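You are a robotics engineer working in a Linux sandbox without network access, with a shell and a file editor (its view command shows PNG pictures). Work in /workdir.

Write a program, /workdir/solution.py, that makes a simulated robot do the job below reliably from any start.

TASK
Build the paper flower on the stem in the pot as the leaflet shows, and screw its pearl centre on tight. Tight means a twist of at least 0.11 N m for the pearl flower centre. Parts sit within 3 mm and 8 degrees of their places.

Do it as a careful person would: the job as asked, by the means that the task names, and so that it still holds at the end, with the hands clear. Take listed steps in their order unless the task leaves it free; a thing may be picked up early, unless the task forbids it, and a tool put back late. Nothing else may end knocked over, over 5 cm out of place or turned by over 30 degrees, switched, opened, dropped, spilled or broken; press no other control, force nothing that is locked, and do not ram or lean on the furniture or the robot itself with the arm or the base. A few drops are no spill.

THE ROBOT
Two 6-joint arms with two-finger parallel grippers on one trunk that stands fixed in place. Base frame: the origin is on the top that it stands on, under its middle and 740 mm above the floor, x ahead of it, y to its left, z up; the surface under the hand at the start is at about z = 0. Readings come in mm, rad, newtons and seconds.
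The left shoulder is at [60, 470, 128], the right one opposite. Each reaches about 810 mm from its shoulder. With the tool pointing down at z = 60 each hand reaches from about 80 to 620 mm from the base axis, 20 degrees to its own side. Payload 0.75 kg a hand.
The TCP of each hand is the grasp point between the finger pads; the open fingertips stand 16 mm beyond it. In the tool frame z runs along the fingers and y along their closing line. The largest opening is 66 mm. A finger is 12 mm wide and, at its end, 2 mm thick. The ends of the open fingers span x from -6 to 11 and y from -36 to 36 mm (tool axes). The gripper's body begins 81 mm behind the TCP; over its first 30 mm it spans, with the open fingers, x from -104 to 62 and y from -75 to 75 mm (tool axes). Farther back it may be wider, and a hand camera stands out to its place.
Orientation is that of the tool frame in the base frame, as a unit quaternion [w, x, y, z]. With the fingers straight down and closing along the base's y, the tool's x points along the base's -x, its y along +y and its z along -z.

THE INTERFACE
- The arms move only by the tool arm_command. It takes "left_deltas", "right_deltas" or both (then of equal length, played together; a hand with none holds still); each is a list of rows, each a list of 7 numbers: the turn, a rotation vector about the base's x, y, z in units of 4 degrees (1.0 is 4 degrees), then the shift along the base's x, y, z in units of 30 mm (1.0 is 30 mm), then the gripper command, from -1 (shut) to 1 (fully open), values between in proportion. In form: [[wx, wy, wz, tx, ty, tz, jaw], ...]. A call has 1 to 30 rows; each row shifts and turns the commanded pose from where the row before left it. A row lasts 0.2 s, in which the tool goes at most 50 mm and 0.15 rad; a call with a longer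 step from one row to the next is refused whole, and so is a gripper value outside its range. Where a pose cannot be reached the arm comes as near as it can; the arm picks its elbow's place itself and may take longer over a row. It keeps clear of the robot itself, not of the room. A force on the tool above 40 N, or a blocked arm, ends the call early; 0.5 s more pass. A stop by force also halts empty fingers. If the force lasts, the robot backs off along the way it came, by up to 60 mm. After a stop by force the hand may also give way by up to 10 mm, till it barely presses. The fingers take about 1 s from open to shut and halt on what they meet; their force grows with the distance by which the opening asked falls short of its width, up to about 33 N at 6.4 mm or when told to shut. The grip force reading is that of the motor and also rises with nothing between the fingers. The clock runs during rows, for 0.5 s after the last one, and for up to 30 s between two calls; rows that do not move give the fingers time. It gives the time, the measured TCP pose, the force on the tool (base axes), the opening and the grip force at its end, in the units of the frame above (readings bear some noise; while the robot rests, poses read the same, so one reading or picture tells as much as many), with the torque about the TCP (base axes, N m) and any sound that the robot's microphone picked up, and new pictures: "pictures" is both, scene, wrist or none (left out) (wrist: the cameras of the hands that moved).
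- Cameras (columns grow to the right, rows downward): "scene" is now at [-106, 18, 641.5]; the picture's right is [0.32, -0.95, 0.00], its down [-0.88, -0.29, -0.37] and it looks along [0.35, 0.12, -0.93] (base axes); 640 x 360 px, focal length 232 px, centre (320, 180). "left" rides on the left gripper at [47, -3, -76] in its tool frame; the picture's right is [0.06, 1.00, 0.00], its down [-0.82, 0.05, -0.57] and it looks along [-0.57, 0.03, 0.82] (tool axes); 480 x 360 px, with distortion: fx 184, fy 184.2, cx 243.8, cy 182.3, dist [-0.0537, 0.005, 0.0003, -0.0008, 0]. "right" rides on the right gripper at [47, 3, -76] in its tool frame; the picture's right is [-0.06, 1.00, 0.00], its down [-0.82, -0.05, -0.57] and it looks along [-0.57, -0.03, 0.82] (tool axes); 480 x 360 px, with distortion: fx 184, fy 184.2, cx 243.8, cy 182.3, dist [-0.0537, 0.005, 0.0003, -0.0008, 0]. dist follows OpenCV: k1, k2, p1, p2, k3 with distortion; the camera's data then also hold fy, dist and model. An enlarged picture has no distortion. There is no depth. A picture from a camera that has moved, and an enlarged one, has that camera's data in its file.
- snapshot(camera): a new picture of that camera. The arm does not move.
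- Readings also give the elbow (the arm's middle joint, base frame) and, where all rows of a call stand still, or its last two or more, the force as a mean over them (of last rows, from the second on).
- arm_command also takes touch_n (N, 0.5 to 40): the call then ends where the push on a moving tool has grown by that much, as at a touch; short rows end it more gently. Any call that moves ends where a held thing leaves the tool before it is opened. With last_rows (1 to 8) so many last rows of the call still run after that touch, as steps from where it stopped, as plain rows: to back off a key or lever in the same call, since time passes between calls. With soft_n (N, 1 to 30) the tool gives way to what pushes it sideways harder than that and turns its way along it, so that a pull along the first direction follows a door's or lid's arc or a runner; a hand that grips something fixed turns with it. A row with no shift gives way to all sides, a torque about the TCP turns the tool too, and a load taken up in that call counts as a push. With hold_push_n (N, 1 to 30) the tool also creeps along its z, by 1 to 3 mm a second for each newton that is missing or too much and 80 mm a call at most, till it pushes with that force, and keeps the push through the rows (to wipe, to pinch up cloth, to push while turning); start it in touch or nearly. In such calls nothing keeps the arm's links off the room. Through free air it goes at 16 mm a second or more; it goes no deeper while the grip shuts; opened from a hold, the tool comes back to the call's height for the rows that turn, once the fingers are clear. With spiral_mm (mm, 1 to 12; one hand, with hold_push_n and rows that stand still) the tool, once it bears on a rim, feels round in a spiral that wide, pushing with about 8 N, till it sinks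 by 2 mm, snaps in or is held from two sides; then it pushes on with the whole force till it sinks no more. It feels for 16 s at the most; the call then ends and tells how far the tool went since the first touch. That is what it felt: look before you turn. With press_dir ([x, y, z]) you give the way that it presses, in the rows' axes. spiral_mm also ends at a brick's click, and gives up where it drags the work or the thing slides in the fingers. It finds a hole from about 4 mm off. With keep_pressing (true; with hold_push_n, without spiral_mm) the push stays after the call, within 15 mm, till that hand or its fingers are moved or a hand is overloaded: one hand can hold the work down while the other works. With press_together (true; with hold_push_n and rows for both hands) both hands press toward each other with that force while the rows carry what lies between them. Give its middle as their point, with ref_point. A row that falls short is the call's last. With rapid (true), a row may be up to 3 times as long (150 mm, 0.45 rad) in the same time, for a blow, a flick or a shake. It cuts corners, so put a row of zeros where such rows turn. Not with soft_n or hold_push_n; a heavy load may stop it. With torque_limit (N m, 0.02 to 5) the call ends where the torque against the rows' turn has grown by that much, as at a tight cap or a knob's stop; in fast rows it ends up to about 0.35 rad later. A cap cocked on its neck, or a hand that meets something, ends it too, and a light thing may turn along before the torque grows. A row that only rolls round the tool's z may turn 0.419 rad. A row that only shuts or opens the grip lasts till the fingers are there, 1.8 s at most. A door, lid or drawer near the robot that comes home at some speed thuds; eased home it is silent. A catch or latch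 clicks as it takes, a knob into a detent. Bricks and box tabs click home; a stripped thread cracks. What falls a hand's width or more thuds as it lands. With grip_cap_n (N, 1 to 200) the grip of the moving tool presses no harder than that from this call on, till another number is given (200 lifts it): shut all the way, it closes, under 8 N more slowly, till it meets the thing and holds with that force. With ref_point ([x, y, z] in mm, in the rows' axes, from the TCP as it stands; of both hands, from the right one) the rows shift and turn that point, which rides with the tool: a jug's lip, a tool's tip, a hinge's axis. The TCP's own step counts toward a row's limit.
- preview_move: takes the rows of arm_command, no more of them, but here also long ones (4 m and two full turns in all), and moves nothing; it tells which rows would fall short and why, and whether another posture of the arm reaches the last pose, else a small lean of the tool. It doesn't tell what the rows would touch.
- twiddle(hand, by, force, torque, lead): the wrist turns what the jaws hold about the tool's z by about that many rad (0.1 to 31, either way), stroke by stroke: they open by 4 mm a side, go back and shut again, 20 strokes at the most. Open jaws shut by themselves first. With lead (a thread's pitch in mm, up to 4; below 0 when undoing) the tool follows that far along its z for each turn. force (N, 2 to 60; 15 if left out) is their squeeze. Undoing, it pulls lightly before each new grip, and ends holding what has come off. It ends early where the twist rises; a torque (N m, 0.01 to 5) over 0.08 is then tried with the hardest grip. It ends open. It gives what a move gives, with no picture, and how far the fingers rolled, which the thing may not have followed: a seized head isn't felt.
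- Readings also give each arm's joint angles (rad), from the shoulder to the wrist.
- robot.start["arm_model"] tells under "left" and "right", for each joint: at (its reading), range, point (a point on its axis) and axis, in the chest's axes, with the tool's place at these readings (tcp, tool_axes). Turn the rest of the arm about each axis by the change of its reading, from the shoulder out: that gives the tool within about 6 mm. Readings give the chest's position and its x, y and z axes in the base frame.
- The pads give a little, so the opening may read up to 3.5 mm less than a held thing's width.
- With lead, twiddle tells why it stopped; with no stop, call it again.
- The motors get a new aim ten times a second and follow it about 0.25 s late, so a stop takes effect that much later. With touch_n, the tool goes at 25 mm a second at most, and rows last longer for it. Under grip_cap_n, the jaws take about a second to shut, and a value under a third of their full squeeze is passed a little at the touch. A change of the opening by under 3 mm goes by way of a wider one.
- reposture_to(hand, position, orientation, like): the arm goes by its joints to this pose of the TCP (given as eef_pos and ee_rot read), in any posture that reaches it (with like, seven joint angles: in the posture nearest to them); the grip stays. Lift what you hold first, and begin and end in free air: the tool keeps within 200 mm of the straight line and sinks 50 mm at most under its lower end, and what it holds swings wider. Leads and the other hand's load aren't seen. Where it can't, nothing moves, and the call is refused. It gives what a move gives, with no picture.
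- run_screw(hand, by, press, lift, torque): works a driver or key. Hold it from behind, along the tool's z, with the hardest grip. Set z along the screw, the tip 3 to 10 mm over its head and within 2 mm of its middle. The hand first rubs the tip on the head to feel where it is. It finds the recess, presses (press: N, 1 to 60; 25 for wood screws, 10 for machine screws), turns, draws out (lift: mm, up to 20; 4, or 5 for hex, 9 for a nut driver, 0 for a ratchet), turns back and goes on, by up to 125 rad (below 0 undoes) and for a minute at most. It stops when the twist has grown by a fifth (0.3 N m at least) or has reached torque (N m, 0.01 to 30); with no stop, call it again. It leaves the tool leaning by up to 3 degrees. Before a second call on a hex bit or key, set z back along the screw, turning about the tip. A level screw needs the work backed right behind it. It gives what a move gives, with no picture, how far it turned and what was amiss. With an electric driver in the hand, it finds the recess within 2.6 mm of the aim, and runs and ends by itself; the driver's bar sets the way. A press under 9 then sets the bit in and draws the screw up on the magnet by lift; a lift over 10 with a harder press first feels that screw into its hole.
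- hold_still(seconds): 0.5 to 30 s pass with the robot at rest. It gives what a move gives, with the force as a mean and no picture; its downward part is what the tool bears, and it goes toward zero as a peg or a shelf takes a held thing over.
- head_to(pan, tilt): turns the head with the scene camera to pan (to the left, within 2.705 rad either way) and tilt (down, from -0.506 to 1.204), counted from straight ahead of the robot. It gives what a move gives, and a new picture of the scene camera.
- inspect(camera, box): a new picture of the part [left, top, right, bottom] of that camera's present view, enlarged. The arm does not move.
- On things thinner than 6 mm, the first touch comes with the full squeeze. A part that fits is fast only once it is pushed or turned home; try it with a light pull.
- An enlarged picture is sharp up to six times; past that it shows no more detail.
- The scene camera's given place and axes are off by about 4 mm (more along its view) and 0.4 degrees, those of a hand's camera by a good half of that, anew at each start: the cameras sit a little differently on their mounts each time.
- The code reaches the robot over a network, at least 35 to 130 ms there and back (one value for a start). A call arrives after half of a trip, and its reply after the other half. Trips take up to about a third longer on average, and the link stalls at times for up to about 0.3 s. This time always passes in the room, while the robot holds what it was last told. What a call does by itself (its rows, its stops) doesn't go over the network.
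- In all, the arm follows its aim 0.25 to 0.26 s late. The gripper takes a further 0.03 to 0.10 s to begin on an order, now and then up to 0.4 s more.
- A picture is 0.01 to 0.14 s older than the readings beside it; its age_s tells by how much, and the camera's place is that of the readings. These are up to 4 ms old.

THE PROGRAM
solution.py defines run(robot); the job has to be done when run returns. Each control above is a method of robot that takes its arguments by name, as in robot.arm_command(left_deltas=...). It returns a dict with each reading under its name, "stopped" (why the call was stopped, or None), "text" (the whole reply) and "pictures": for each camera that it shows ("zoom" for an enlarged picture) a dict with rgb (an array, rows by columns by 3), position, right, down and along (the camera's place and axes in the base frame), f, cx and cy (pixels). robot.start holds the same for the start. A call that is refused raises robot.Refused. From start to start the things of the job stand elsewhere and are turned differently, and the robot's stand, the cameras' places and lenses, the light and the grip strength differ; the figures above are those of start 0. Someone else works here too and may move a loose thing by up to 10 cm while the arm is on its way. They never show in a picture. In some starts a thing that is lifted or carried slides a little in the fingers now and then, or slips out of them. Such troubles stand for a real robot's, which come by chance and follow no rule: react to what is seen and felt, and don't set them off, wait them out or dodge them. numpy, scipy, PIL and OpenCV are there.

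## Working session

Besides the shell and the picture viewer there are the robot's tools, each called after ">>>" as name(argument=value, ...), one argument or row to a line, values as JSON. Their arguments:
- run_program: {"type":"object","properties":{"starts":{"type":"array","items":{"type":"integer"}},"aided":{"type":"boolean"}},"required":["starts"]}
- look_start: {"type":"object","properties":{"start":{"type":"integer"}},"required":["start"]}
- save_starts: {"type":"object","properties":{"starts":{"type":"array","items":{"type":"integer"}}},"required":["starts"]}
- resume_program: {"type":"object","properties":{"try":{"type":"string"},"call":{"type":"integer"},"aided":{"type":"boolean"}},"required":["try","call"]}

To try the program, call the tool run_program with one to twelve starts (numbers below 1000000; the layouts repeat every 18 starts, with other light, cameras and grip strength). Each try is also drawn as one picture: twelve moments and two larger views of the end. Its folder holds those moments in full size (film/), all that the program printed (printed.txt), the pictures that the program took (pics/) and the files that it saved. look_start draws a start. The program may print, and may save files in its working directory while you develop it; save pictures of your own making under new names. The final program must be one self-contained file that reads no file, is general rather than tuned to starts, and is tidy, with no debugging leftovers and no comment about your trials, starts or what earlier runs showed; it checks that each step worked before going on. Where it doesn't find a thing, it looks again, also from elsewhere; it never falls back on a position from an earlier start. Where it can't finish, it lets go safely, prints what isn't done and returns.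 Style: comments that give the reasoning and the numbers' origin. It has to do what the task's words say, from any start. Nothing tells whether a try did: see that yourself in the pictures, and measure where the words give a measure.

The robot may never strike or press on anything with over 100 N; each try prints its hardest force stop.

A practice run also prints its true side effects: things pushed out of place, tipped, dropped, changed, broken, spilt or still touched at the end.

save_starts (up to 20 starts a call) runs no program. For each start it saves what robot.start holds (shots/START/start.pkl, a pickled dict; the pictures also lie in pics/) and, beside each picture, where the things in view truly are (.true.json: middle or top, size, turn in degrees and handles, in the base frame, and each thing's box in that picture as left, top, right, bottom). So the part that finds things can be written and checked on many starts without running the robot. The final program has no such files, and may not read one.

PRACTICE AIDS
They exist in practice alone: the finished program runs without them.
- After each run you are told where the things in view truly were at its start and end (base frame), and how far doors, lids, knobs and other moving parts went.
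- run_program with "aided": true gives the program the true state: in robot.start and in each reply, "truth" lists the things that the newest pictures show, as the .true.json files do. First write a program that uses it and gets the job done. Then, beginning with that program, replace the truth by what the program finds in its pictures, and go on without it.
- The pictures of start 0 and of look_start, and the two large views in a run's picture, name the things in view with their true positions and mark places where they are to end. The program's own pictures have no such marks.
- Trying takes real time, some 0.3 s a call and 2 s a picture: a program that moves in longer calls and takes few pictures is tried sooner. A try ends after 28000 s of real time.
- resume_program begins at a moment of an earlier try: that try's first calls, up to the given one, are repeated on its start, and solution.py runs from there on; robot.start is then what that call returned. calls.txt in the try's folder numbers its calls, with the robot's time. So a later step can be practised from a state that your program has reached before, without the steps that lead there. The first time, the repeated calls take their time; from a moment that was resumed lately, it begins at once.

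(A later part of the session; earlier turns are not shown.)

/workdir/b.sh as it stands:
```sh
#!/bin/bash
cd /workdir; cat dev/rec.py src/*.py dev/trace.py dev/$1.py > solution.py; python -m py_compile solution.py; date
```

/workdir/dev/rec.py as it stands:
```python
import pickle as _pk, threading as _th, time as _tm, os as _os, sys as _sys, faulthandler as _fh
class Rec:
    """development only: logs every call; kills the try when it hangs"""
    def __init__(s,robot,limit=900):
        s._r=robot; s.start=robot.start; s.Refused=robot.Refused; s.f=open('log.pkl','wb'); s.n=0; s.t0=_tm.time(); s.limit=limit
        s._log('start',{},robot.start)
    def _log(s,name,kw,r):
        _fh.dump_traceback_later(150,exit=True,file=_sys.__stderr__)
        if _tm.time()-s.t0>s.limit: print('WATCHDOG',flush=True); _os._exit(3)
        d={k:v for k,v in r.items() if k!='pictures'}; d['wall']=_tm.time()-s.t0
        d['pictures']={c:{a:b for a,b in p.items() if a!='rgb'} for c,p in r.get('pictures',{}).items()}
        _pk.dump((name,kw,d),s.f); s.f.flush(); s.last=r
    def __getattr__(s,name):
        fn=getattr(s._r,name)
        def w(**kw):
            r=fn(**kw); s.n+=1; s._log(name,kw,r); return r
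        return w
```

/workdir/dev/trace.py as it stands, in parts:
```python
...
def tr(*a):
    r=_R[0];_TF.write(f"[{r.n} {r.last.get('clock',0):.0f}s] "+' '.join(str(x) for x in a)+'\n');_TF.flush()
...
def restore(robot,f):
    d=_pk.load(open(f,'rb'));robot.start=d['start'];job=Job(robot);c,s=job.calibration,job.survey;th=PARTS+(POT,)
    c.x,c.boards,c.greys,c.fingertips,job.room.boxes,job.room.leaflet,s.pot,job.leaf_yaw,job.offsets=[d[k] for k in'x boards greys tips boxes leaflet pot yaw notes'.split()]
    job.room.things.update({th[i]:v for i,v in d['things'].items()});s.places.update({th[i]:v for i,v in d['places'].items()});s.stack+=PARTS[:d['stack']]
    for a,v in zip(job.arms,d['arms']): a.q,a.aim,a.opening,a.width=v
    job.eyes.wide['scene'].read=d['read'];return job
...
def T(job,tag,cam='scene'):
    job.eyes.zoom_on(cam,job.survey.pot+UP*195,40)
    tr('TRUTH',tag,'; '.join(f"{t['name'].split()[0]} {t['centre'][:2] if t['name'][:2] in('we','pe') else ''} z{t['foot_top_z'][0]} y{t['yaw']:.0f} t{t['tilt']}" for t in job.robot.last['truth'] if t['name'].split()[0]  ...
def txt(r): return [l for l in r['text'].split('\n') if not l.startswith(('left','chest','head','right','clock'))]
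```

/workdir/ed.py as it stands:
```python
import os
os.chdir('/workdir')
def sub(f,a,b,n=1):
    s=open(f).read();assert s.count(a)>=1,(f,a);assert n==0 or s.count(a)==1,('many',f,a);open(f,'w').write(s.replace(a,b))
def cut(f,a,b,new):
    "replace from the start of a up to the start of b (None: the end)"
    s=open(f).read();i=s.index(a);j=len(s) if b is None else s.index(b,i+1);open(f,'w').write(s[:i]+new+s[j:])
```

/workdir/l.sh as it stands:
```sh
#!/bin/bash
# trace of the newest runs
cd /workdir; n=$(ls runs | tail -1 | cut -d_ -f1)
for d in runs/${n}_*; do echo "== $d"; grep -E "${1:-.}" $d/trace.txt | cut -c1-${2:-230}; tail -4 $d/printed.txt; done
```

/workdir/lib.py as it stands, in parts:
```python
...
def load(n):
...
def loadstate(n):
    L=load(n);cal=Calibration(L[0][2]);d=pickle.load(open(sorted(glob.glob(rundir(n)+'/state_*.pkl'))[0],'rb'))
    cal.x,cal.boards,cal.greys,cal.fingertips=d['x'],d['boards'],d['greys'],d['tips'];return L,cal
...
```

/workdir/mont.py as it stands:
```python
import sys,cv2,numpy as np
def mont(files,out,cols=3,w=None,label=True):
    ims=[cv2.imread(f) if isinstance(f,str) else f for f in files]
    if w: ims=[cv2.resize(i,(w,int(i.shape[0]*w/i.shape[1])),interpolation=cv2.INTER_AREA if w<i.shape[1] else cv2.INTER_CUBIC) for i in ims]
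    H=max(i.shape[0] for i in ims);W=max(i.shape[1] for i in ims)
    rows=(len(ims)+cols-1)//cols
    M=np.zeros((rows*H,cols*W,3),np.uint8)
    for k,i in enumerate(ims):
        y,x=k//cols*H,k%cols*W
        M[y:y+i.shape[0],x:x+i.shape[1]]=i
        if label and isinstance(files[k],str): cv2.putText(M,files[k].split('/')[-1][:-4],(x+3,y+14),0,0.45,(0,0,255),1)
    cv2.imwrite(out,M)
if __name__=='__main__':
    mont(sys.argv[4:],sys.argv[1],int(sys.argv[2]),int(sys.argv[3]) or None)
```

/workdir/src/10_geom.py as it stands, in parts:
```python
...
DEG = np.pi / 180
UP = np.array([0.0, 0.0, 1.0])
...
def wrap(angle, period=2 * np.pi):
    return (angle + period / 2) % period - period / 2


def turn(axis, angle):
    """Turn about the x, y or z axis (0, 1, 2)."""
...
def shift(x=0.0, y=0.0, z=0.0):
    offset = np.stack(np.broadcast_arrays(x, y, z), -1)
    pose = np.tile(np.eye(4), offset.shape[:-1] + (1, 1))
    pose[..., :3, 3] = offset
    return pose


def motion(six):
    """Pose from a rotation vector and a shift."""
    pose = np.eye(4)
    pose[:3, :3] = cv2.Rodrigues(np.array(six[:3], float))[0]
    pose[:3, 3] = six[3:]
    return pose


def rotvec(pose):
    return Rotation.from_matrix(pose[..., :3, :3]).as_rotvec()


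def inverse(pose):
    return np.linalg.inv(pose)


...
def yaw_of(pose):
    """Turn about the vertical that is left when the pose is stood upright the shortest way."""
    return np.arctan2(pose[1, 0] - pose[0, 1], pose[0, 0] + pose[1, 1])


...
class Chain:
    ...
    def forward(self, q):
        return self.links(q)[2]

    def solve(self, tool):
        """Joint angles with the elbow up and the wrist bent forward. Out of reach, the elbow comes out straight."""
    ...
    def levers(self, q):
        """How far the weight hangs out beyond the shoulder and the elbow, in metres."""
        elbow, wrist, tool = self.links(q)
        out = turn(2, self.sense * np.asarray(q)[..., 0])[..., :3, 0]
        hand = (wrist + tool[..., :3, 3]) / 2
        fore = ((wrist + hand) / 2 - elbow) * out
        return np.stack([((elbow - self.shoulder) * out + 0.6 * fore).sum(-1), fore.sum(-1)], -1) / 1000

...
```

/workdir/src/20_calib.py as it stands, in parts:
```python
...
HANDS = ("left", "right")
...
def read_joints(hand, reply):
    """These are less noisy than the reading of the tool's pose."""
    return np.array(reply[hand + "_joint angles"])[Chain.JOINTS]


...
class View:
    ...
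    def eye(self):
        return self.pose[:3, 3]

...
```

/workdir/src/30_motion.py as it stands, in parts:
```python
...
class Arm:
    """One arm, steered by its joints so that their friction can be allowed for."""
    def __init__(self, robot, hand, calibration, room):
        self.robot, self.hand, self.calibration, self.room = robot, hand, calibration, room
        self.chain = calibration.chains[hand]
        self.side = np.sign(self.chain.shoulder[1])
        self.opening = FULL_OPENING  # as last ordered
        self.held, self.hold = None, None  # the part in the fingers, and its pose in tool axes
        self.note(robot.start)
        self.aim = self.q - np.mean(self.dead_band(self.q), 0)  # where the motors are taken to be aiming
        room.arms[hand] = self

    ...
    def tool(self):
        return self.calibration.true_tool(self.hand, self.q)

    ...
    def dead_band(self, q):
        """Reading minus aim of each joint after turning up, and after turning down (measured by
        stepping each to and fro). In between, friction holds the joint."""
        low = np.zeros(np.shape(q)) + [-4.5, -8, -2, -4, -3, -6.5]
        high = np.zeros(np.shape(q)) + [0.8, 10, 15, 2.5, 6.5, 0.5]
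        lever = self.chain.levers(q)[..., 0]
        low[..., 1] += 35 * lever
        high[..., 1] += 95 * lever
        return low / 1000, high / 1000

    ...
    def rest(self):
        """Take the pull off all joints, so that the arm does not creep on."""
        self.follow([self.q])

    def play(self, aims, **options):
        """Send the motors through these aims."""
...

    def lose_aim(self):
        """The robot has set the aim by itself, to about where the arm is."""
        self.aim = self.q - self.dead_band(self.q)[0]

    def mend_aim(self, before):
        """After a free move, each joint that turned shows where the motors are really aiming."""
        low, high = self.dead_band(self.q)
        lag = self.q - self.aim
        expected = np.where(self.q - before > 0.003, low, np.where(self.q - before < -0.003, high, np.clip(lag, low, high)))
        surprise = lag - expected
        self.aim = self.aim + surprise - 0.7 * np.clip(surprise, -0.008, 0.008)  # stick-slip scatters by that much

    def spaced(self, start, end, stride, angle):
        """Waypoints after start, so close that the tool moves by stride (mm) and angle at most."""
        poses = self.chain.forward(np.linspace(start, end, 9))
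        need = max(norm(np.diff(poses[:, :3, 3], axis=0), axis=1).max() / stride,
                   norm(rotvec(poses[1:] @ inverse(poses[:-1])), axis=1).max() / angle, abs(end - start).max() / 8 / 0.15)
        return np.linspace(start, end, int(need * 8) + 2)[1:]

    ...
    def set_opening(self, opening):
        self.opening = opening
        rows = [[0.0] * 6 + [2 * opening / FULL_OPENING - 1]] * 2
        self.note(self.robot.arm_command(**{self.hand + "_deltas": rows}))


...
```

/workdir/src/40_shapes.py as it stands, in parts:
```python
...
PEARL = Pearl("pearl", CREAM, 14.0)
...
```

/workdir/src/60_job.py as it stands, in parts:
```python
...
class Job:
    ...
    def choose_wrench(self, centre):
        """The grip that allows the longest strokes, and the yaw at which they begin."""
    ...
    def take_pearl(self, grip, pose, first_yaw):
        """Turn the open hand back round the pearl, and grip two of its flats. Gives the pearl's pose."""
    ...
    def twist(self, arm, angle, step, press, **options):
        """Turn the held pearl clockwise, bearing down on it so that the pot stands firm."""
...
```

```bash
cd /workdir && ./l.sh | sed 's/ t0//g; s/z1[3-7][0-9].0//g'
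```

```text
== runs/027_start1
[4 764s] set_opening 39 -> 39.2 0.1N
[7 0s]   pearl q0.85 [237.3 -15.  187.4] ax[0.3 0.6] tilt 0.6 yaw -55.5 moved [-0.1 -0.7  0.3] o001
[15 780s] settle miss [ 0.3 -0.4 -8.6]
[16 781s] set_opening 0 -> 26.0 31.8N
[16 781s] HELD
[19 784s] q6 292.6 lag 14 Tz 0.013 w 26.2
[22 786s] q6 295.1 lag 21 Tz 0.023 w 26.2
[25 789s] q6 298.4 lag 13 Tz 0.053 w 26.2
[28 791s] q6 301.0 lag 18 Tz 0.033 w 26.2
[29 0s] TRUTH 3 weighted [237.0, -15.0] z0.0 y-5; large   y85; pink   y-130; small   y68; yellow   y-101; pearl [237.0, -15.0] z187.0 y-52
[32 794s] q6 303.9 lag 17 Tz 0.033 w 26.2
[35 796s] q6 306.8 lag 16 Tz 0.030 w 26.2
[38 799s] q6 309.6 lag 18 Tz 0.043 w 26.2
[41 802s] q6 312.6 lag 15 Tz 0.017 w 26.2
[42 0s] TRUTH 7 weighted [237.0, -15.0] z0.0 y-5; large   y84; pink   y-130; small   y67; yellow   y-102; pearl [237.0, -15.0] z187.0 y-63
[45 804s] q6 315.3 lag 18 Tz 0.040 w 26.2
[48 807s] q6 318.5 lag 12 Tz 0.057 w 26.2
[51 809s] q6 321.1 lag 17 Tz 0.060 w 26.2
[54 812s] q6 324.0 lag 16 Tz 0.047 w 26.2
[55 0s] TRUTH 11 weighted [238.0, -15.0] z0.0 y-6; large   y83; pink   y-132; small   y65; yellow   y-104; pearl [238.0, -15.0] z187.0 y-74
[58 814s] q6 327.2 lag 10 Tz 0.010 w 26.2
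[61 817s] q6 330.0 lag 12 Tz 0.040 w 26.2
[64 819s] q6 332.7 lag 14 Tz 0.040 w 26.2
[67 822s] q6 335.4 lag 17 Tz 0.037 w 26.2
[68 0s] TRUTH 15 weighted [238.0, -15.0] z0.0 y-6; large   y82; pink   y-133; small   y64; yellow   y-106; pearl [238.0, -15.0] z187.0 y-86
[71 824s] q6 338.5 lag 13 Tz 0.080 w 26.2
[74 827s] q6 341.0 lag 20 Tz 0.110 w 26.2
[77 829s] q6 342.7 lag 15 Tz 0.100 w 26.2
[80 832s] q6 344.1 lag 15 Tz 0.120 w 26.2
[81 0s] TRUTH 19 weighted [238.0, -15.0] z0.0 y-6; large   y82; pink   y-133; small   y63; yellow   y-107; pearl [238.0, -15.0] z187.0 y-94
[84 834s] q6 345.6 lag 14 Tz 0.080 w 26.2
[87 837s] q6 346.9 lag 17 Tz 0.137 w 26.2
[90 840s] q6 348.3 lag 17 Tz 0.133 w 26.2
[93 842s] q6 349.6 lag 19 Tz 0.150 w 26.2
[94 0s] TRUTH 23 weighted [238.0, -15.0] z0.0 y-7; large   y81; pink   y-134; small   y62; yellow   y-108; pearl [238.0, -15.0] z187.0 y-100
[97 845s] q6 351.4 lag 13 Tz 0.110 w 26.2
[100 847s] q6 352.7 lag 15 Tz 0.120 w 26.2
[103 850s] q6 354.1 lag 16 Tz 0.140 w 26.2
[106 852s] q6 355.6 lag 15 Tz 0.150 w 26.2
[107 0s] TRUTH 27 weighted [239.0, -15.0] z0.0 y-11; large   y77; pink   y-138; small   y59; yellow   y-112; pearl [239.0, -15.0] z187.0 y-105
[110 855s] q6 356.9 lag 17 Tz 0.160 w 26.2
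[113 857s] q6 358.1 lag 21 Tz 0.167 w 26.2
[116 860s] q6 359.8 lag 16 Tz 0.117 w 26.2
[119 862s] q6 361.3 lag 15 Tz 0.147 w 26.2
[120 0s] TRUTH 31 weighted [238.0, -16.0] z0.0 y-12; large   y76; pink   y-140; small   y57; yellow   y-114; pearl [238.0, -16.0] z187.0 y-111
[123 865s] q6 362.4 lag 21 Tz 0.213 w 26.2
[126 868s] q6 363.9 lag 20 Tz 0.210 w 26.2
[129 870s] q6 365.2 lag 22 Tz 0.153 w 26.2
[132 873s] q6 366.9 lag 18 Tz 0.137 w 26.2
[133 0s] TRUTH 35 weighted [239.0, -16.0] z0.0 y-15; large   y73; pink   y-142; small   y54; yellow   y-116; pearl [239.0, -16.0] z187.0 y-115
[136 875s] q6 368.3 lag 18 Tz 0.173 w 26.2
[139 878s] q6 369.3 lag 26 Tz 0.233 w 26.2
[142 880s] q6 370.9 lag 23 Tz 0.223 w 26.2
[145 883s] q6 372.8 lag 15 Tz 0.133 w 26.2
[146 0s] TRUTH 39 weighted [238.0, -16.0] z0.0 y-17; large   y70; pink   y-145; small   y51; yellow   y-119; pearl [238.0, -16.0] z187.0 y-121
[149 885s] q6 373.7 lag 24 Tz 0.233 w 26.2
[152 888s] q6 375.5 lag 17 Tz 0.240 w 26.2
[155 890s] q6 376.5 lag 25 Tz 0.200 w 26.2
[158 893s] q6 378.0 lag 24 Tz 0.230 w 26.2
[159 0s] TRUTH 43 weighted [238.0, -16.0] z0.0 y-20; large   y68; pink   y-148; small   y48; yellow   y-122; pearl [238.0, -16.0] z187.0 y-125
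[162 896s] q6 379.5 lag 23 Tz 0.260 w 26.2
[165 898s] q6 381.4 lag 14 Tz 0.210 w 26.2
[168 901s] q6 382.4 lag 22 Tz 0.227 w 26.2
[171 903s] q6 384.0 lag 19 Tz 0.197 w 26.2
[172 0s] TRUTH 47 weighted [238.0, -16.0] z0.0 y-23; large   y65; pink   y-151; small   y45; yellow   y-125; pearl [238.0, -16.0] z187.0 y-130
[175 906s] q6 385.1 lag 25 Tz 0.243 w 26.2
[178 908s] q6 386.6 lag 24 Tz 0.223 w 26.2
[181 911s] q6 388.1 lag 23 Tz 0.210 w 26.2
[184 913s] q6 389.8 lag 18 Tz 0.223 w 26.2
[185 0s] TRUTH 51 weighted [239.0, -16.0] z0.0 y-26; large   y61; pink   y-154; small   y42; yellow   y-129; pearl [239.0, -16.0] z187.0 y-135
[188 916s] q6 390.5 lag 31 Tz 0.280 w 26.2
[191 918s] q6 392.5 lag 21 Tz 0.197 w 26.4
[194 921s] q6 393.7 lag 25 Tz 0.210 w 26.4
```

```bash
cd /workdir && cat > /tmp/k.py <<'E'
from lib import *
def reckon(L,ch,h,x=np.zeros(6)):
    pose=ch.forward(read_joints(h,L[0][2]));P=[];Q=[];I=[];PP=[]
    for i,(name,kw,r) in enumerate(L):
        if name!='arm_command' or h+'_deltas' not in kw: continue
        ps=[pose]
        for row in kw[h+'_deltas']:
            p=pose[:3,3]+np.array(row[3:6])*30;pose=motion([*np.array(row[:3])*4*DEG,0,0,0])@pose;pose[:3,3]=p;ps.append(pose)
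        P.append(pose);Q.append(read_joints(h,r));I.append(i);PP.append(np.array(ps))
    return np.array(P),np.array(Q),I,PP
if __name__=='__main__':
  W=np.full((6*170,1800,3),255,np.uint8);k=0
  for n in ('16.1','16.2','16.3'):
    L,cal=loadstate(n)
    if n=='16.1': L=L+load('24.1')[1:]
    for h in HANDS:
        ch=cal.chains[h];P,Q,I,_=reckon(L,ch,h);M=ch.forward(Q)
        d=np.c_[(M-P)[:,:3,3],rotvec(inverse(P)@M)*1000]
        for half in(0,1):
            for g in(-20,0,20): cv2.line(W,(half*900,k*170+85-g*(4,1)[half]),(half*900+880,k*170+85-g*(4,1)[half]),(200,200,200))
            for j in range(3): cv2.polylines(W,[np.c_[half*900+np.arange(len(d))*3,k*170+85-d[:,half*3+j]*(4,1)[half]].astype(np.int32)],False,[(0,0,255),(0,160,0),(255,0,0)][j])
        k+=1
        print(n,h,[(i,l[:90]) for i in I for l in L[i][2]['text'].split('\n') if not l.startswith(('left','chest','head','right','clock'))][:8])
  cv2.imwrite('/tmp/m.png',W)
E
./py /tmp/k.py
```

```text
16.1 left []
16.1 right [(496, 'stopped in row 22 (right hand): the torque grew by the amount asked; the commanded pose is')]
16.2 left []
16.2 right []
16.3 left []
16.3 right []
```

View /tmp/m.png

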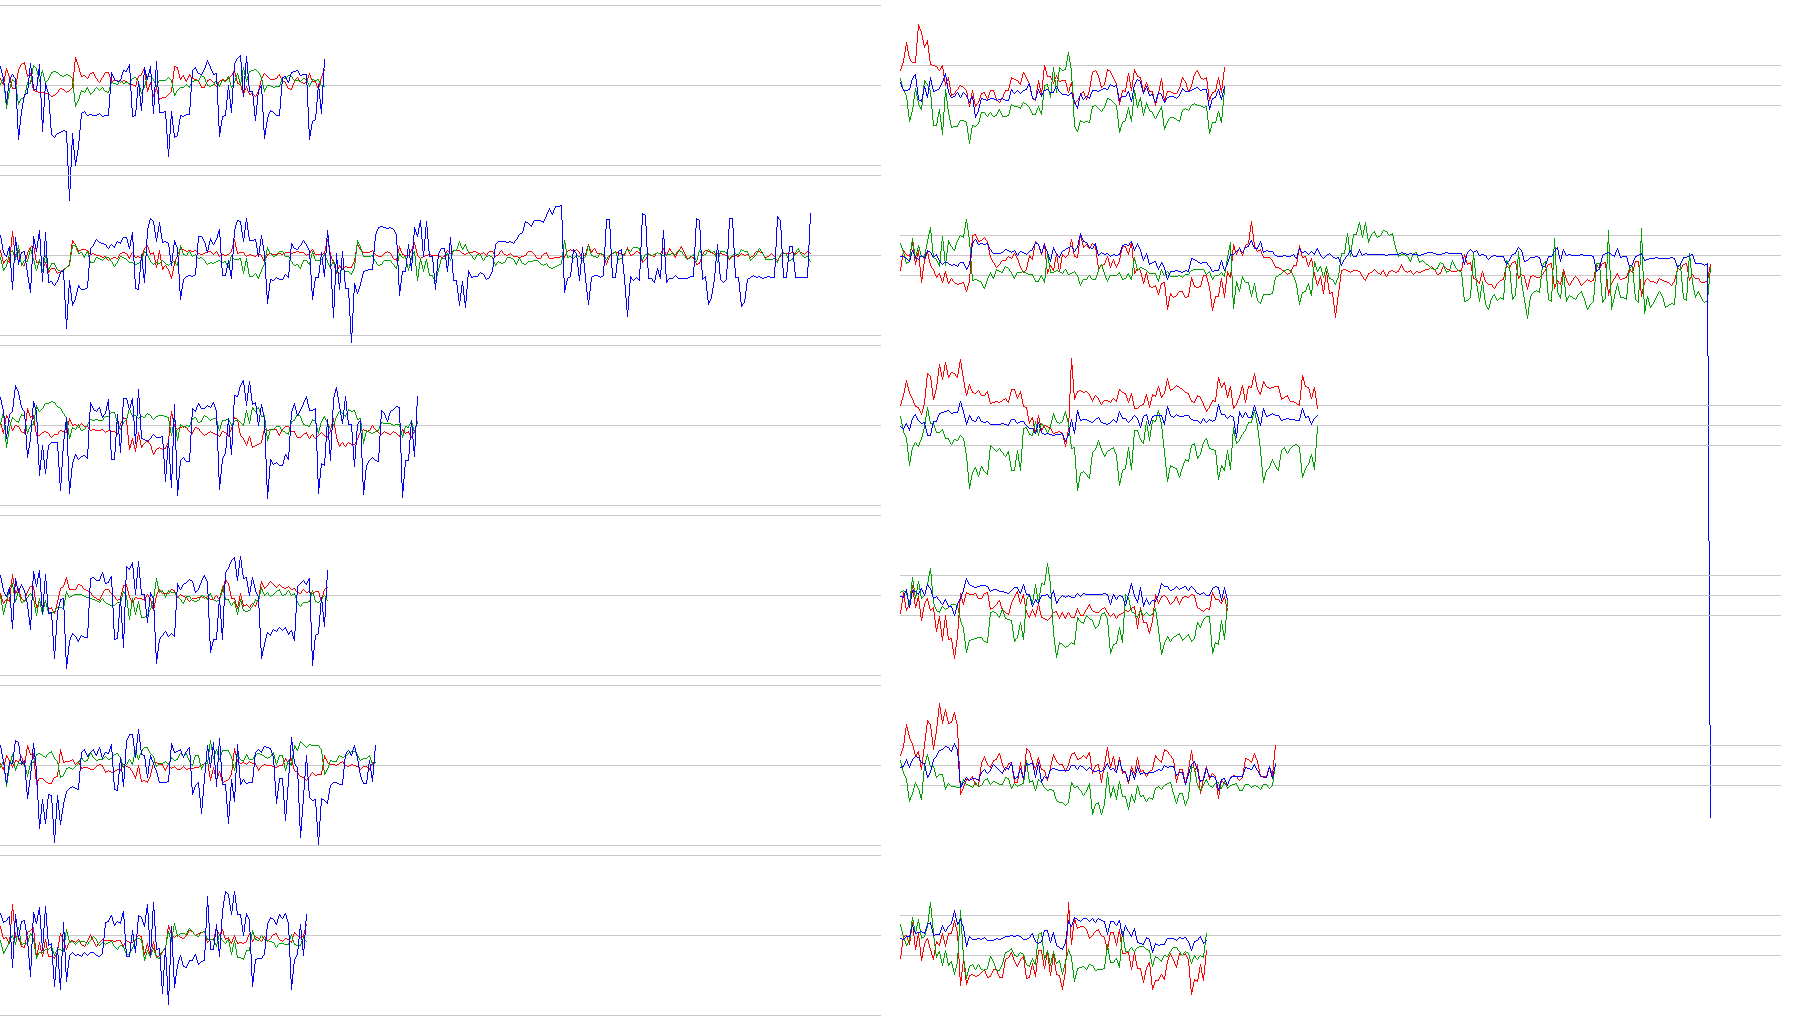

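```bash
cd /workdir && cat > /tmp/k2.py <<'E'
exec(open('/tmp/k.py').read().split("if __name")[0])
from scipy.optimize import least_squares
class A: pass
W=np.full((6*170,1800,3),255,np.uint8);k=0;ALL=[]
for n in ('16.1','16.2','16.3'):
    L,cal=loadstate(n)
    if n=='16.1': L=L+load('24.1')[1:-3]
    for h in HANDS:
        ch=cal.chains[h];P,Q,I,PP=reckon(L,ch,h);a=A();a.chain=ch;low,high=Arm.dead_band(a,Q)
        def aims(x,P=P): return ch.solve(shift(*x[3:])@P@motion([*x[:3],0,0,0]))
        def res(x):
            lag=wrap(Q-aims(x));return ((lag-(low+high)/2)/(high-low)).ravel()
        r=least_squares(res,np.zeros(6),loss='cauchy',f_scale=1,x_scale=[.01]*3+[1]*3)
        p0=ch.forward(read_joints(h,L[0][2]))
        print(n,h,r.x*[1e3,1e3,1e3,1,1,1],'to down',rotvec(inverse(p0)@turn(1,np.pi))*1e3,p0[:3,3]+r.x[3:])
        lag=wrap(Q-aims(r.x));d=(lag-(low+high)/2)*1000;print('   ',d.mean(0),d.std(0))
        for half in(0,1):
            for g in(-20,0,20): cv2.line(W,(half*900,k*170+85-g*2),(half*900+880,k*170+85-g*2),(200,200,200))
            for j in range(3): cv2.polylines(W,[np.c_[half*900+np.arange(len(d))*3,k*170+85-d[:,half*3+j]*2].astype(np.int32)],False,[(0,0,255),(0,160,0),(255,0,0)][j])
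        k+=1
cv2.imwrite('/tmp/m.png',W)
E
./py /tmp/k2.py
```

```text
16.1 left [ 14.61 -14.27  -2.54   0.1   -0.     7.35] to down [ 9.55 -7.91 -2.  ] [315.62 160.91 254.29]
    [ 0.24 -4.38 -1.1  -0.45 -0.06 -0.01] [ 1.98 13.77  6.1   3.8   5.42  3.91]
16.1 right [-14.95 -13.86   0.25  -0.73  -0.52   7.82] to down [-8.78 -7.28  2.  ] [ 315.23 -160.89  255.12]
    [-0.02 -6.8  -0.96  0.64 -0.47 -0.16] [ 1.73 13.1   5.96  3.03  5.14  3.84]
16.2 left [ 17.13 -14.99  -0.82  -2.69   0.33   9.11] to down [ 9.78 -7.63 -1.  ] [331.96 117.76 255.73]
    [ 0.29 -3.58 -2.03  0.52 -0.69 -0.12] [ 1.97 14.75  6.08  3.07  4.93  3.23]
16.2 right [-15.29 -14.73   2.2   -0.74  -0.7    7.72] to down [-9.56 -7.91  3.  ] [ 315.8  -159.74  289.37]
    [ 0.41 -6.27 -1.01  0.61 -0.84 -0.37] [ 2.37 13.51  6.4   3.46  4.7   3.78]
16.3 left [ 12.6  -15.45  -0.55  -1.26   0.94   7.04] to down [ 6.66 -7.99 -0.  ] [350.15 227.97 254.4 ]
    [ 0.24 -3.41 -1.14 -0.33 -0.57  0.27] [ 3.02 12.93  6.04  3.84  4.47  4.25]
16.3 right [-15.29 -13.13   2.89  -1.86  -2.03   8.5 ] to down [-6.4  -5.76  0.69] [275.81 -84.67 297.31]
    [ 0.19 -2.22 -1.77  1.71 -0.93 -0.37] [ 3.03 13.31  5.99  3.89  4.21  4.14]
```

View /tmp/m.png

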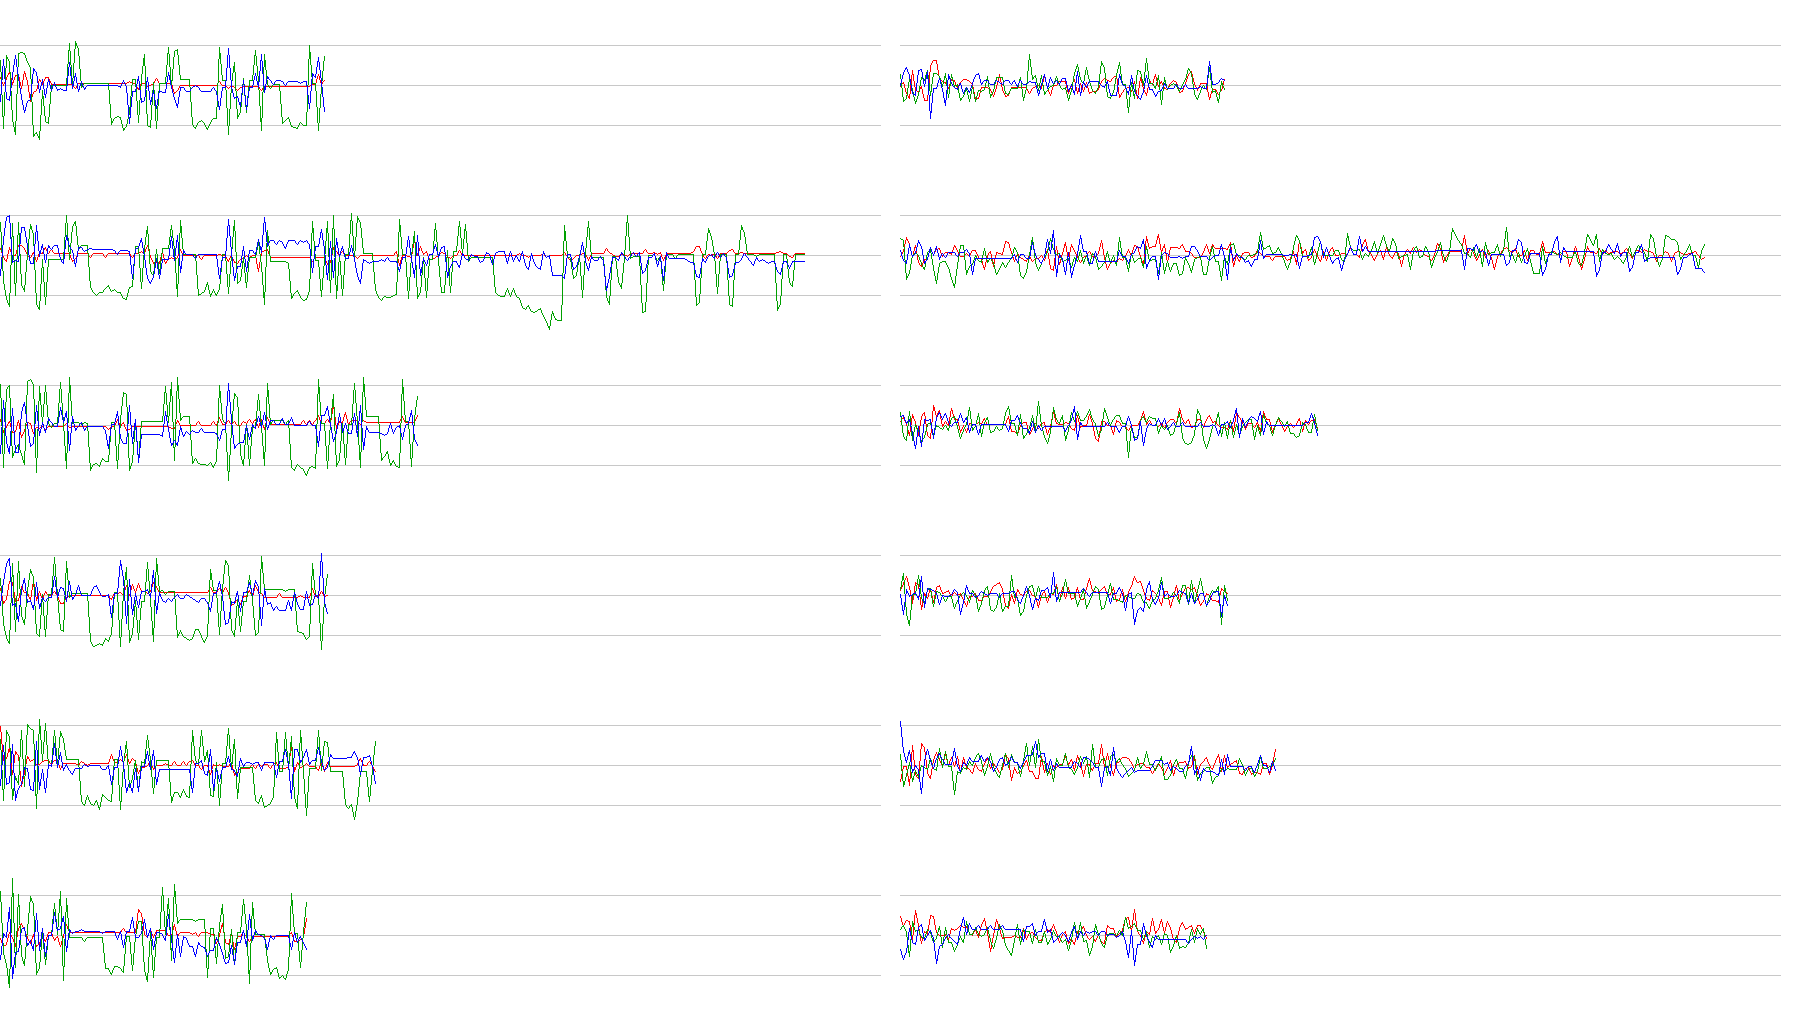

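```bash
cd /workdir && cat > /tmp/k3.py <<'E'
exec(open('/tmp/k.py').read().split("if __name")[0])
from scipy.optimize import least_squares
D=[]
for n in ('16.1','16.2','16.3'):
    L,cal=loadstate(n)
    if n=='16.1': L=L+load('24.1')[1:-3]
    for h in HANDS:
        ch=cal.chains[h];P,Q,I,PP=reckon(L,ch,h);S=[]
        for k,(pp,i) in enumerate(zip(PP,I)):
            a=ch.solve(shift(z=7.5)@pp@motion([.015*(1 if h=='left' else -1),-.014,0,0,0,0]));s=np.zeros(6)
            if len(a)>=5 and not(i>390 and L[i][2][h+'_gripper_width']<30):
                d=wrap(a[-1]-a[-5]);e=wrap(a[-1]-a[-3]);s=np.sign(d)*(abs(d)>.004)*(d*e>0)*((Q[k]-Q[k-1])*np.sign(d)>.006)
            S.append(s)
        D.append((ch,P,Q,np.array(S),read_joints(h,L[0][2])))
def band(p,ch,Q):
    lo=np.zeros(Q.shape)+p[:6];hi=np.zeros(Q.shape)+p[6:12];l=ch.levers(Q)
    lo[...,1:3]+=p[12:14]*l;hi[...,1:3]+=p[14:16]*l;return lo,hi
def res(x,sp=0):
    R=[]
    for (ch,P,Q,S,_),y in zip(D,x[16:].reshape(-1,6)):
        lag=wrap(Q-ch.solve(shift(*y[3:])@P@motion([*y[:3]/1e3,0,0,0])))*1e3;lo,hi=band(x,ch,Q)
        R.append(np.where(S>0,lag-lo,np.where(S<0,lag-hi,np.nan if sp else 0)))
    return R if sp else np.concatenate(R).ravel()
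x0=np.r_[-4.5,-8,-2,-4,-3,-6.5,.8,10,15,2.5,6.5,.5,35,0,95,0,[15,-14,0,0,0,7.5,-15,-14,0,0,0,7.5]*3]
r=least_squares(res,x0,loss='cauchy',f_scale=4)
print(r.x[:6],r.x[6:12],r.x[12:16]);print(r.x[16:].reshape(-1,6))
for x in(x0,r.x):
    print(np.nanstd(np.concatenate(res(x,1)),0),np.nanmedian(abs(np.concatenate(res(x,1))),0)*1.48)
for (ch,P,Q,S,q0),y,R in zip(D,r.x[16:].reshape(-1,6),res(r.x,1)):
    print((q0-ch.solve(shift(*y[3:])@ch.forward(q0)@motion([*y[:3]/1e3,0,0,0])))*1e3,np.mean(band(r.x,ch,q0),0),np.nanmedian(R*S,0))
E
./py /tmp/k3.py
```

```text
[  -3.61   -5.29   -5.38   -3.4    -2.7  -104.31] [  2.51  14.08   5.48   3.24   5.67 -96.92] [28.2   7.02 84.57 24.97]
[[  14.59  -13.79 -101.67    0.09    0.54    7.32]
 [ -14.75  -13.89   99.06   -0.76   -1.19    7.62]
 [  18.24  -14.65  -99.9    -2.26    0.83    9.07]
 [ -15.12  -14.6    99.61   -0.81   -1.26    7.86]
 [  13.45  -14.36  -98.93   -1.14    1.18    7.16]
 [ -16.44  -11.41  100.9    -1.54   -2.21    8.51]]
[4.48 4.42 6.06 4.14 5.39 5.16] [3.51 6.35 5.65 4.25 5.65 5.46]
[2.93 2.87 4.27 3.57 3.91 3.96] [2.61 2.77 4.2  3.51 3.75 3.18]
[  -0.12   12.68    7.53    2.33   -0.28 -101.5 ] [  -0.55   20.39    4.82   -0.08    1.49 -100.61] [ 0.35  0.89  0.65 -0.7  -1.65 -1.4 ]
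[ -0.69  16.41   3.49   2.29   0.22 -99.46] [  -0.55   20.43    4.81   -0.08    1.49 -100.61] [ 0.54 -0.27 -0.47  0.99  0.66  0.26]
[  -3.55   20.93   -0.91    1.55    3.3  -103.14] [  -0.55   23.06    4.76   -0.08    1.49 -100.61] [ 0.78 -1.02  0.05 -0.5  -0.74 -0.19]
[ -0.87  14.36   7.14   2.71  -0.65 -99.8 ] [  -0.55   20.66    4.71   -0.08    1.49 -100.61] [-1.42  0.72  0.95  0.05  0.85 -0.13]
[  0.56  17.03   2.4   -0.17   0.24 -98.39] [  -0.55   19.14    4.83   -0.08    1.49 -100.61] [-0.28  0.65 -0.73 -0.51 -0.15  0.45]
[  -1.88   17.36    2.91    3.08   -0.48 -101.71] [  -0.55   23.16    4.56   -0.08    1.49 -100.61] [-1.09 -0.44  1.68 -0.3   1.26  0.36]
```

```bash
cd /workdir && cat > /tmp/e.py <<'E'
from ed import *
f='src/30_motion.py'
cut(f,'        low = np.zeros(np.shape(q)) + [-4.5','        return low / 1000','''        low = np.zeros(np.shape(q)) + [-3.3, -5.3, -5.4, -3.3, -2.7, -3.7]
        high = np.zeros(np.shape(q)) + [2.8, 14.1, 5.5, 3.3, 5.7, 3.7]
        low[..., 1:3] += [28, 7] * self.chain.levers(q)  # sag and friction grow with the load
        high[..., 1:3] += [85, 25] * self.chain.levers(q)
''')
sub(f,'''        room.arms[hand] = self''','''        self.aim_weight = 2  # how many moves' worth of evidence there is for that
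        room.arms[hand] = self''')
cut(f,'    def lose_aim(self):','    def spaced(','''    def lose_aim(self):
        """The robot has set the aim by itself, to where the arm was."""
        self.aim, self.aim_weight = self.q - np.clip(0, *self.dead_band(self.q)), 0.3

    def mend_aim(self, before):
        """After a free move, each joint that turned shows where the motors are really aiming.
        Stick-slip scatters that by 4 mrad, so it is averaged over the moves."""
        low, high = self.dead_band(self.q)
        lag = self.q - self.aim
        expected = np.where(self.q - before > 0.003, low, np.where(self.q - before < -0.003, high, np.clip(lag, low, high)))
        self.aim_weight = min(self.aim_weight + 1, 25) if abs(lag - expected).max() < 0.05 else 1.3
        self.aim = self.aim + (lag - expected) / self.aim_weight

''')
sub('dev/trace.py',"a.q,a.aim,a.opening,a.width=v","a.q,a.aim,a.opening,a.width=v;a.aim_weight=20")
E
./py /tmp/e.py; cat > /tmp/fix.py <<'E'
exec(open('/tmp/k.py').read().split("if __name")[0])
Y=np.array([[14.59,-13.79,-1,0.09,0.54,7.32],[-14.75,-13.89,-1.5,-0.76,-1.19,7.62],[18.24,-14.65,.7,-2.26,0.83,9.07],[-15.12,-14.6,-1,-0.81,-1.26,7.86],[13.45,-14.36,1.7,-1.14,1.18,7.16],[-16.44,-11.41,.3,-1.54,-2.21,8.51]]).reshape(3,2,6)
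def aim(L,ch,h,y): return ch.solve(shift(*y[3:])@reckon(L,ch,h)[0][-1]@motion([*y[:3]/1e3,0,0,0]))
for s in(1,2,3):
    L,cal=loadstate(f'16.{s}');f=f'runs/016_start{s}/state_7.pkl';d=pickle.load(open(f,'rb'))
    for k,h in enumerate(HANDS):
        a=list(d['arms'][k]);n=aim(L,cal.chains[h],h,Y[s-1,k]);print((n-a[1])*1e3);a[1]=n;d['arms'][k]=a
    pickle.dump(d,open(f,'wb'))
L,cal=loadstate('16.1');L=(L+load('24.1')[1:])[:496];f='runs/024_start1/held6.pkl';d=list(pickle.load(open(f,'rb')));n=aim(L,cal.chains['right'],'right',Y[0,1]);print((n-d[2])*1e3);d[2]=n;pickle.dump(d,open(f,'wb'))
E
./py /tmp/fix.py; cat > dev/t12.py <<'E'
def run(robot):
    robot=_R[0]=Rec(robot,900);job=restore(robot,'/workdir/runs/016_start1/state_7.pkl');arm=job.arms[1]
    _,arm.q,arm.aim,arm.hold,pose=_pk.load(open('/workdir/runs/024_start1/held6.pkl','rb'));arm.held=PEARL;arm.opening=0
    job.arms=[arm];grip,first=job.choose_wrench(pose[:3,3])
    job.twist(arm,290*DEG,.1,3);now=arm.tool@arm.hold;arm.rest();arm.set_opening(39);arm.held=None
    pose=job.take_pearl(grip,shift(*pose[:3,3]-UP)@turn(2,yaw_of(now)),first-90*DEG);q0=arm.q[5]-290*DEG;hi=0
    _pk.dump((arm.hand,arm.q,arm.aim,arm.hold,pose),open(f'held.pkl','wb'));tr('HELD');T(job,'-','right')
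    job.twist(arm,35*DEG,.1,12)
    for i in range(26):
        r=arm.play([arm.aim+np.eye(6)[5]*5*DEG]*2);tz=[r['right_wrist_torque'][2]]+[arm.play([arm.aim])['right_wrist_torque'][2] for _ in range(2)]
        tr(f"q6 {(arm.q[5]-q0)/DEG:.1f} lag {1000*(arm.aim-arm.q)[5]:.0f} Tz {np.mean(tz):.3f} w {arm.width}",(arm.tool@arm.hold-pose)[:3,3],robot.last['right_mean force'],*txt(r))
        if i%2==1: T(job,i,'right')
E
./b.sh t12
```

```text
[-0.65  0.03 -0.4  -0.58  1.9  -3.79]
[-4.01 -1.46  3.28 -0.56 -0.33 -5.75]
[-11.97   3.28  -4.82   4.68   1.77  -9.99]
[-3.22  0.96 -3.59  2.4   2.28 -3.8 ]
[ 2.2   0.31  0.44 -1.4  -0.44  0.1 ]
[-8.15  1.14 -1.6   3.32  2.34 -9.55]
[-1.32 -3.56  9.28  0.46 -4.56 -0.64]
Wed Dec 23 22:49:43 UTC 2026
```

>>> resume_program(
  try="024_start1",
  call=495,
  aided=true,
)

```text
start 1: the program ran to its end; ended at 848 s after 107 calls; force stops 0; side effects: fl centre is still touched; picture: runs/028_start1/film.png
truly, at the start (base frame, mm): weighted flower pot middle [238.0, -17.0, 99.0], turned -1.0 degrees; green paper leaf pair middle [452.0, -240.0, 18.0], turned -68.0 degrees; green stem sleeve middle [473.0, 9.0, 23.0], turned 54.0 degrees; teal paper calyx middle [300.0, -328.0, 12.0], turned 83.0 degrees; large purple petal ring middle [490.0, 313.0, 21.0], turned 32.0 degrees; pink petal ring middle [263.0, 135.0, 18.0], turned -114.0 degrees; small white petal ring middle [141.0, -229.0, 7.0], turned 82.0 degrees; yellow stamen ring middle [416.0, -50.0, 6.0], turned -86.0 degrees; pearl flower centre middle [107.0, -97.0, 12.0], turned 26.0 degrees; leaf board middle [343.0, -235.0, 3.0], turned -90.0 degrees; petal board middle [346.0, 256.0, 3.0], turned -93.0 degrees; flower leaflet middle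 [624.0, -20.0, 133.0], turned -91.0 degrees; orange t-shirt middle [297.0, 537.0, 40.0], its own corners (two of the hem, then the upper outer ends) [[378.0, 557.0, 11.0], [298.0, 570.0, 6.0], [224.0, 604.0, 6.0], [329.0, 459.0, 11.0]], the middle of its top edge [217.0, 499.0, 16.0], 19% lying open
truly, at the end (base frame, mm): weighted flower pot middle [250.0, -21.0, 99.0], turned -33.0 degrees; green paper leaf pair middle [250.0, -22.0, 82.0], turned 147.0 degrees; large purple petal ring middle [250.0, -21.0, 154.0], turned 55.0 degrees; pink petal ring middle [250.0, -22.0, 162.0], turned -160.0 degrees; small white petal ring middle [253.0, -20.0, 170.0], turned 36.0 degrees; yellow stamen ring middle [251.0, -22.0, 181.0], turned -133.0 degrees; pearl flower centre middle [250.0, -21.0, 199.0], turned -153.0 degrees; orange t-shirt middle [297.0, 537.0, 40.0], its own corners (two of the hem, then the upper outer ends) [[378.0, 557.0, 11.0], [298.0, 570.0, 6.0], [224.0, 604.0, 6.0], [329.0, 459.0, 11.0]], the middle of its top edge [217.0, 499.0, 16.0], 19% lying open; leaf board middle [343.0, -235.0, 3.0], turned -90.0 degrees; t-shirt tray middle [383.0, 543.0, 23.0], turned -90.0 degrees; petal board middle [346.0, 256.0, 3.0], turned -93.0 degrees; blue t-shirt middle [467.0, 549.0, 34.0], its own corners (two of the hem, then the upper outer ends) [[514.0, 572.0, 6.0], [501.0, 512.0, 5.0], [479.0, 470.0, 5.0], [436.0, 579.0, 5.0]], the middle of its top edge [480.0, 493.0, 33.0], 19% lying open; flower leaflet middle [624.0, -20.0, 133.0], turned -91.0 degrees
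```

```bash
cd /workdir && ./l.sh | sed 's/ t0//g; s/z1[3-7][0-9].0//g'
```

```text
== runs/028_start1
[4 764s] set_opening 39 -> 39.2 0.0N
[7 0s]   pearl q0.85 [237.2 -14.9 187.4] ax[0.7 0.7] tilt 1.0 yaw -55.0 moved [-0.3 -0.5  0.3] o001
[10 0s]   pearl q0.82 [237.3 -14.9 187.3] ax[0.6 0.7] tilt 0.9 yaw -55.5 moved [-0.1 -0.1 -0.1] o002
[13 777s] settle miss [0.3 0.1 1.2]
[14 779s] set_opening 0 -> 26.2 31.6N
[14 779s] HELD
[15 0s] TRUTH - weighted [237.0, -14.0] z0.0 y-5; large   y85; pink   y-130; small   y68; yellow   y-101; pearl [237.0, -14.0] z187.0 y-40
[19 784s] q6 329.5 lag 13 Tz 0.037 w 26.2 [-1.6 -0.2 -1.4] [-2.02, -2.34, 13.49]
[22 786s] q6 334.4 lag 14 Tz 0.030 w 26.0 [-2.  -0.4 -1.9] [-0.1, 1.48, 17.35]
[23 0s] TRUTH 1 weighted [237.0, -14.0] z0.0 y-5; large   y84; pink   y-131; small   y67; yellow   y-103; pearl [237.0, -14.0] z187.0 y-83
[26 789s] q6 339.6 lag 11 Tz 0.037 w 26.2 [-2.3 -0.2 -1.9] [-1.6, -1.53, 16.21]
[29 791s] q6 344.6 lag 11 Tz 0.107 w 26.2 [-1.6 -0.  -1.9] [1.56, 5.18, 20.92]
[30 0s] TRUTH 3 weighted [237.0, -14.0] z0.0 y-5; large   y84; pink   y-131; small   y66; yellow   y-104; pearl [237.0, -14.0] z187.0 y-93
[33 794s] q6 349.1 lag 20 Tz 0.137 w 26.2 [-1.9 -0.3 -2.5] [1.57, 5.25, 18.71]
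[36 796s] q6 354.0 lag 21 Tz 0.187 w 26.2 [-1.9 -0.3 -2.5] [-1.83, -4.81, 12.44]
[37 0s] TRUTH 5 weighted [237.0, -14.0] z0.0 y-5; large   y84; pink   y-131; small   y66; yellow   y-104; pearl [237.0, -14.0] z187.0 y-101
[40 799s] q6 358.7 lag 26 Tz 0.220 w 26.2 [-2.2 -0.1 -2.5] [-0.27, 1.25, 16.07]
[43 802s] q6 363.9 lag 24 Tz 0.273 w 26.2 [-1.7 -0.  -2.8] [1.58, 5.44, 19.18]
[44 0s] TRUTH 7 weighted [237.0, -14.0] z0.0 y-5; large   y84; pink   y-131; small   y66; yellow   y-104; pearl [237.0, -14.0] z187.0 y-109
[47 804s] q6 368.6 lag 29 Tz 0.337 w 26.4 [-2.1  0.3 -3.8] [-1.92, -3.55, 11.35]
[50 807s] q6 373.4 lag 32 Tz 0.337 w 26.4 [-2.2 -0.1 -4.4] [0.19, 1.1, 15.9]
[51 0s] TRUTH 9 weighted [237.0, -14.0] z0.0 y-5; large   y83; pink   y-132; small   y65; yellow   y-104; pearl [237.0, -14.0] z187.0 y-114
[54 809s] q6 378.6 lag 28 Tz 0.370 w 26.6 [-3.2 -0.1 -4.4] [-1.55, -2.28, 13.1]
[57 812s] q6 384.1 lag 20 Tz 0.187 w 26.4 [-4.3 -0.4 -4.4] [-3.97, -5.45, 11.05]
[58 0s] TRUTH 11 weighted [236.0, -14.0] z0.0 y-6; large   y83; pink   y-132; small   y64; yellow   y-105; pearl [236.0, -14.0] z187.0 y-116
[61 814s] q6 388.7 lag 27 Tz 0.290 w 26.2 [-5.8  0.2 -4.4] [-1.97, -0.55, 15.45]
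[64 817s] q6 393.8 lag 25 Tz 0.230 w 25.7 [-6.7  0.  -4.3] [-5.9, -9.67, 7.98]
[65 0s] TRUTH 13 weighted [236.0, -13.0] z0.0 y-7; large   y82; pink   y-134; small   y63; yellow   y-106; pearl [236.0, -13.0] z187.0 y-118
[68 820s] q6 398.9 lag 24 Tz 0.290 w 25.7 [-7.4  1.1 -4.9] [-5.16, -5.37, 9.4]
[71 822s] q6 403.9 lag 23 Tz 0.223 w 25.3 [-9.2  1.6 -5.8] [-6.85, -7.41, 7.39]
[72 0s] TRUTH 15 weighted [236.0, -12.0] z0.0 y-9; large   y80; pink   y-135; small   y61; yellow   y-108; pearl [236.0, -12.0] z187.0 y-120
[75 825s] q6 408.1 lag 37 Tz 0.397 w 25.3 [-9.5  2.  -5.8] [-2.8, 3.98, 17.02]
[78 827s] q6 413.5 lag 30 Tz 0.483 w 25.3 [-8.2  2.8 -5.3] [-3.82, -0.6, 10.67]
[79 0s] TRUTH 17 weighted [237.0, -12.0] z0.0 y-11; large   y77; pink   y-138; small   y59; yellow   y-111; pearl [237.0, -12.0] z187.0 y-127
[82 830s] q6 418.9 lag 24 Tz 0.220 w 25.3 [-5.8  2.2 -6. ] [-4.34, -3.8, 7.73]
[85 832s] q6 423.6 lag 29 Tz 0.317 w 24.9 [-6.2  2.9 -6. ] [-2.86, 0.72, 10.62]
[86 0s] TRUTH 19 weighted [240.0, -13.0] z0.0 y-15; large   y73; pink   y-142; small   y55; yellow   y-115; pearl [240.0, -13.0] z187.0 y-134
[89 835s] q6 429.3 lag 16 Tz 0.103 w 23.5 [-7.5  4.3 -6.3] [0.73, 13.46, 19.92]
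[92 838s] q6 434.0 lag 21 Tz 0.170 w 23.1 [-7.9  3.7 -6. ] [-4.68, -3.13, 5.99]
[93 0s] TRUTH 21 weighted [240.0, -13.0] z0.0 y-16; large   y73; pink   y-142; small   y54; yellow   y-116; pearl [240.0, -14.0] z187.0 y-135
[96 840s] q6 439.3 lag 17 Tz 0.100 w 22.9 [-3.7  3.1 -6. ] [1.0, 8.22, 15.21]
[99 843s] q6 444.1 lag 20 Tz 0.133 w 22.9 [-0.1  2.7 -6.3] [4.77, 13.93, 19.47]
[100 0s] TRUTH 23 weighted [247.0, -17.0] z0.0 y-26; large   y62; pink   y-153; small   y44; yellow   y-126; pearl [247.0, -17.0] z187.0 y-145
[103 845s] q6 449.2 lag 18 Tz 0.190 w 22.9 [ 3.2  0.4 -6. ] [1.31, -1.23, 8.0]
[106 848s] q6 453.2 lag 35 Tz 0.450 w 22.9 [ 3.9 -0.3 -6.9] [2.15, -1.29, 9.72]
[107 0s] TRUTH 25 weighted [250.0, -21.0] z0.0 y-33; large   y55; pink   y-160; small   y36; yellow   y-133; pearl [250.0, -21.0] z187.0 y-153
```

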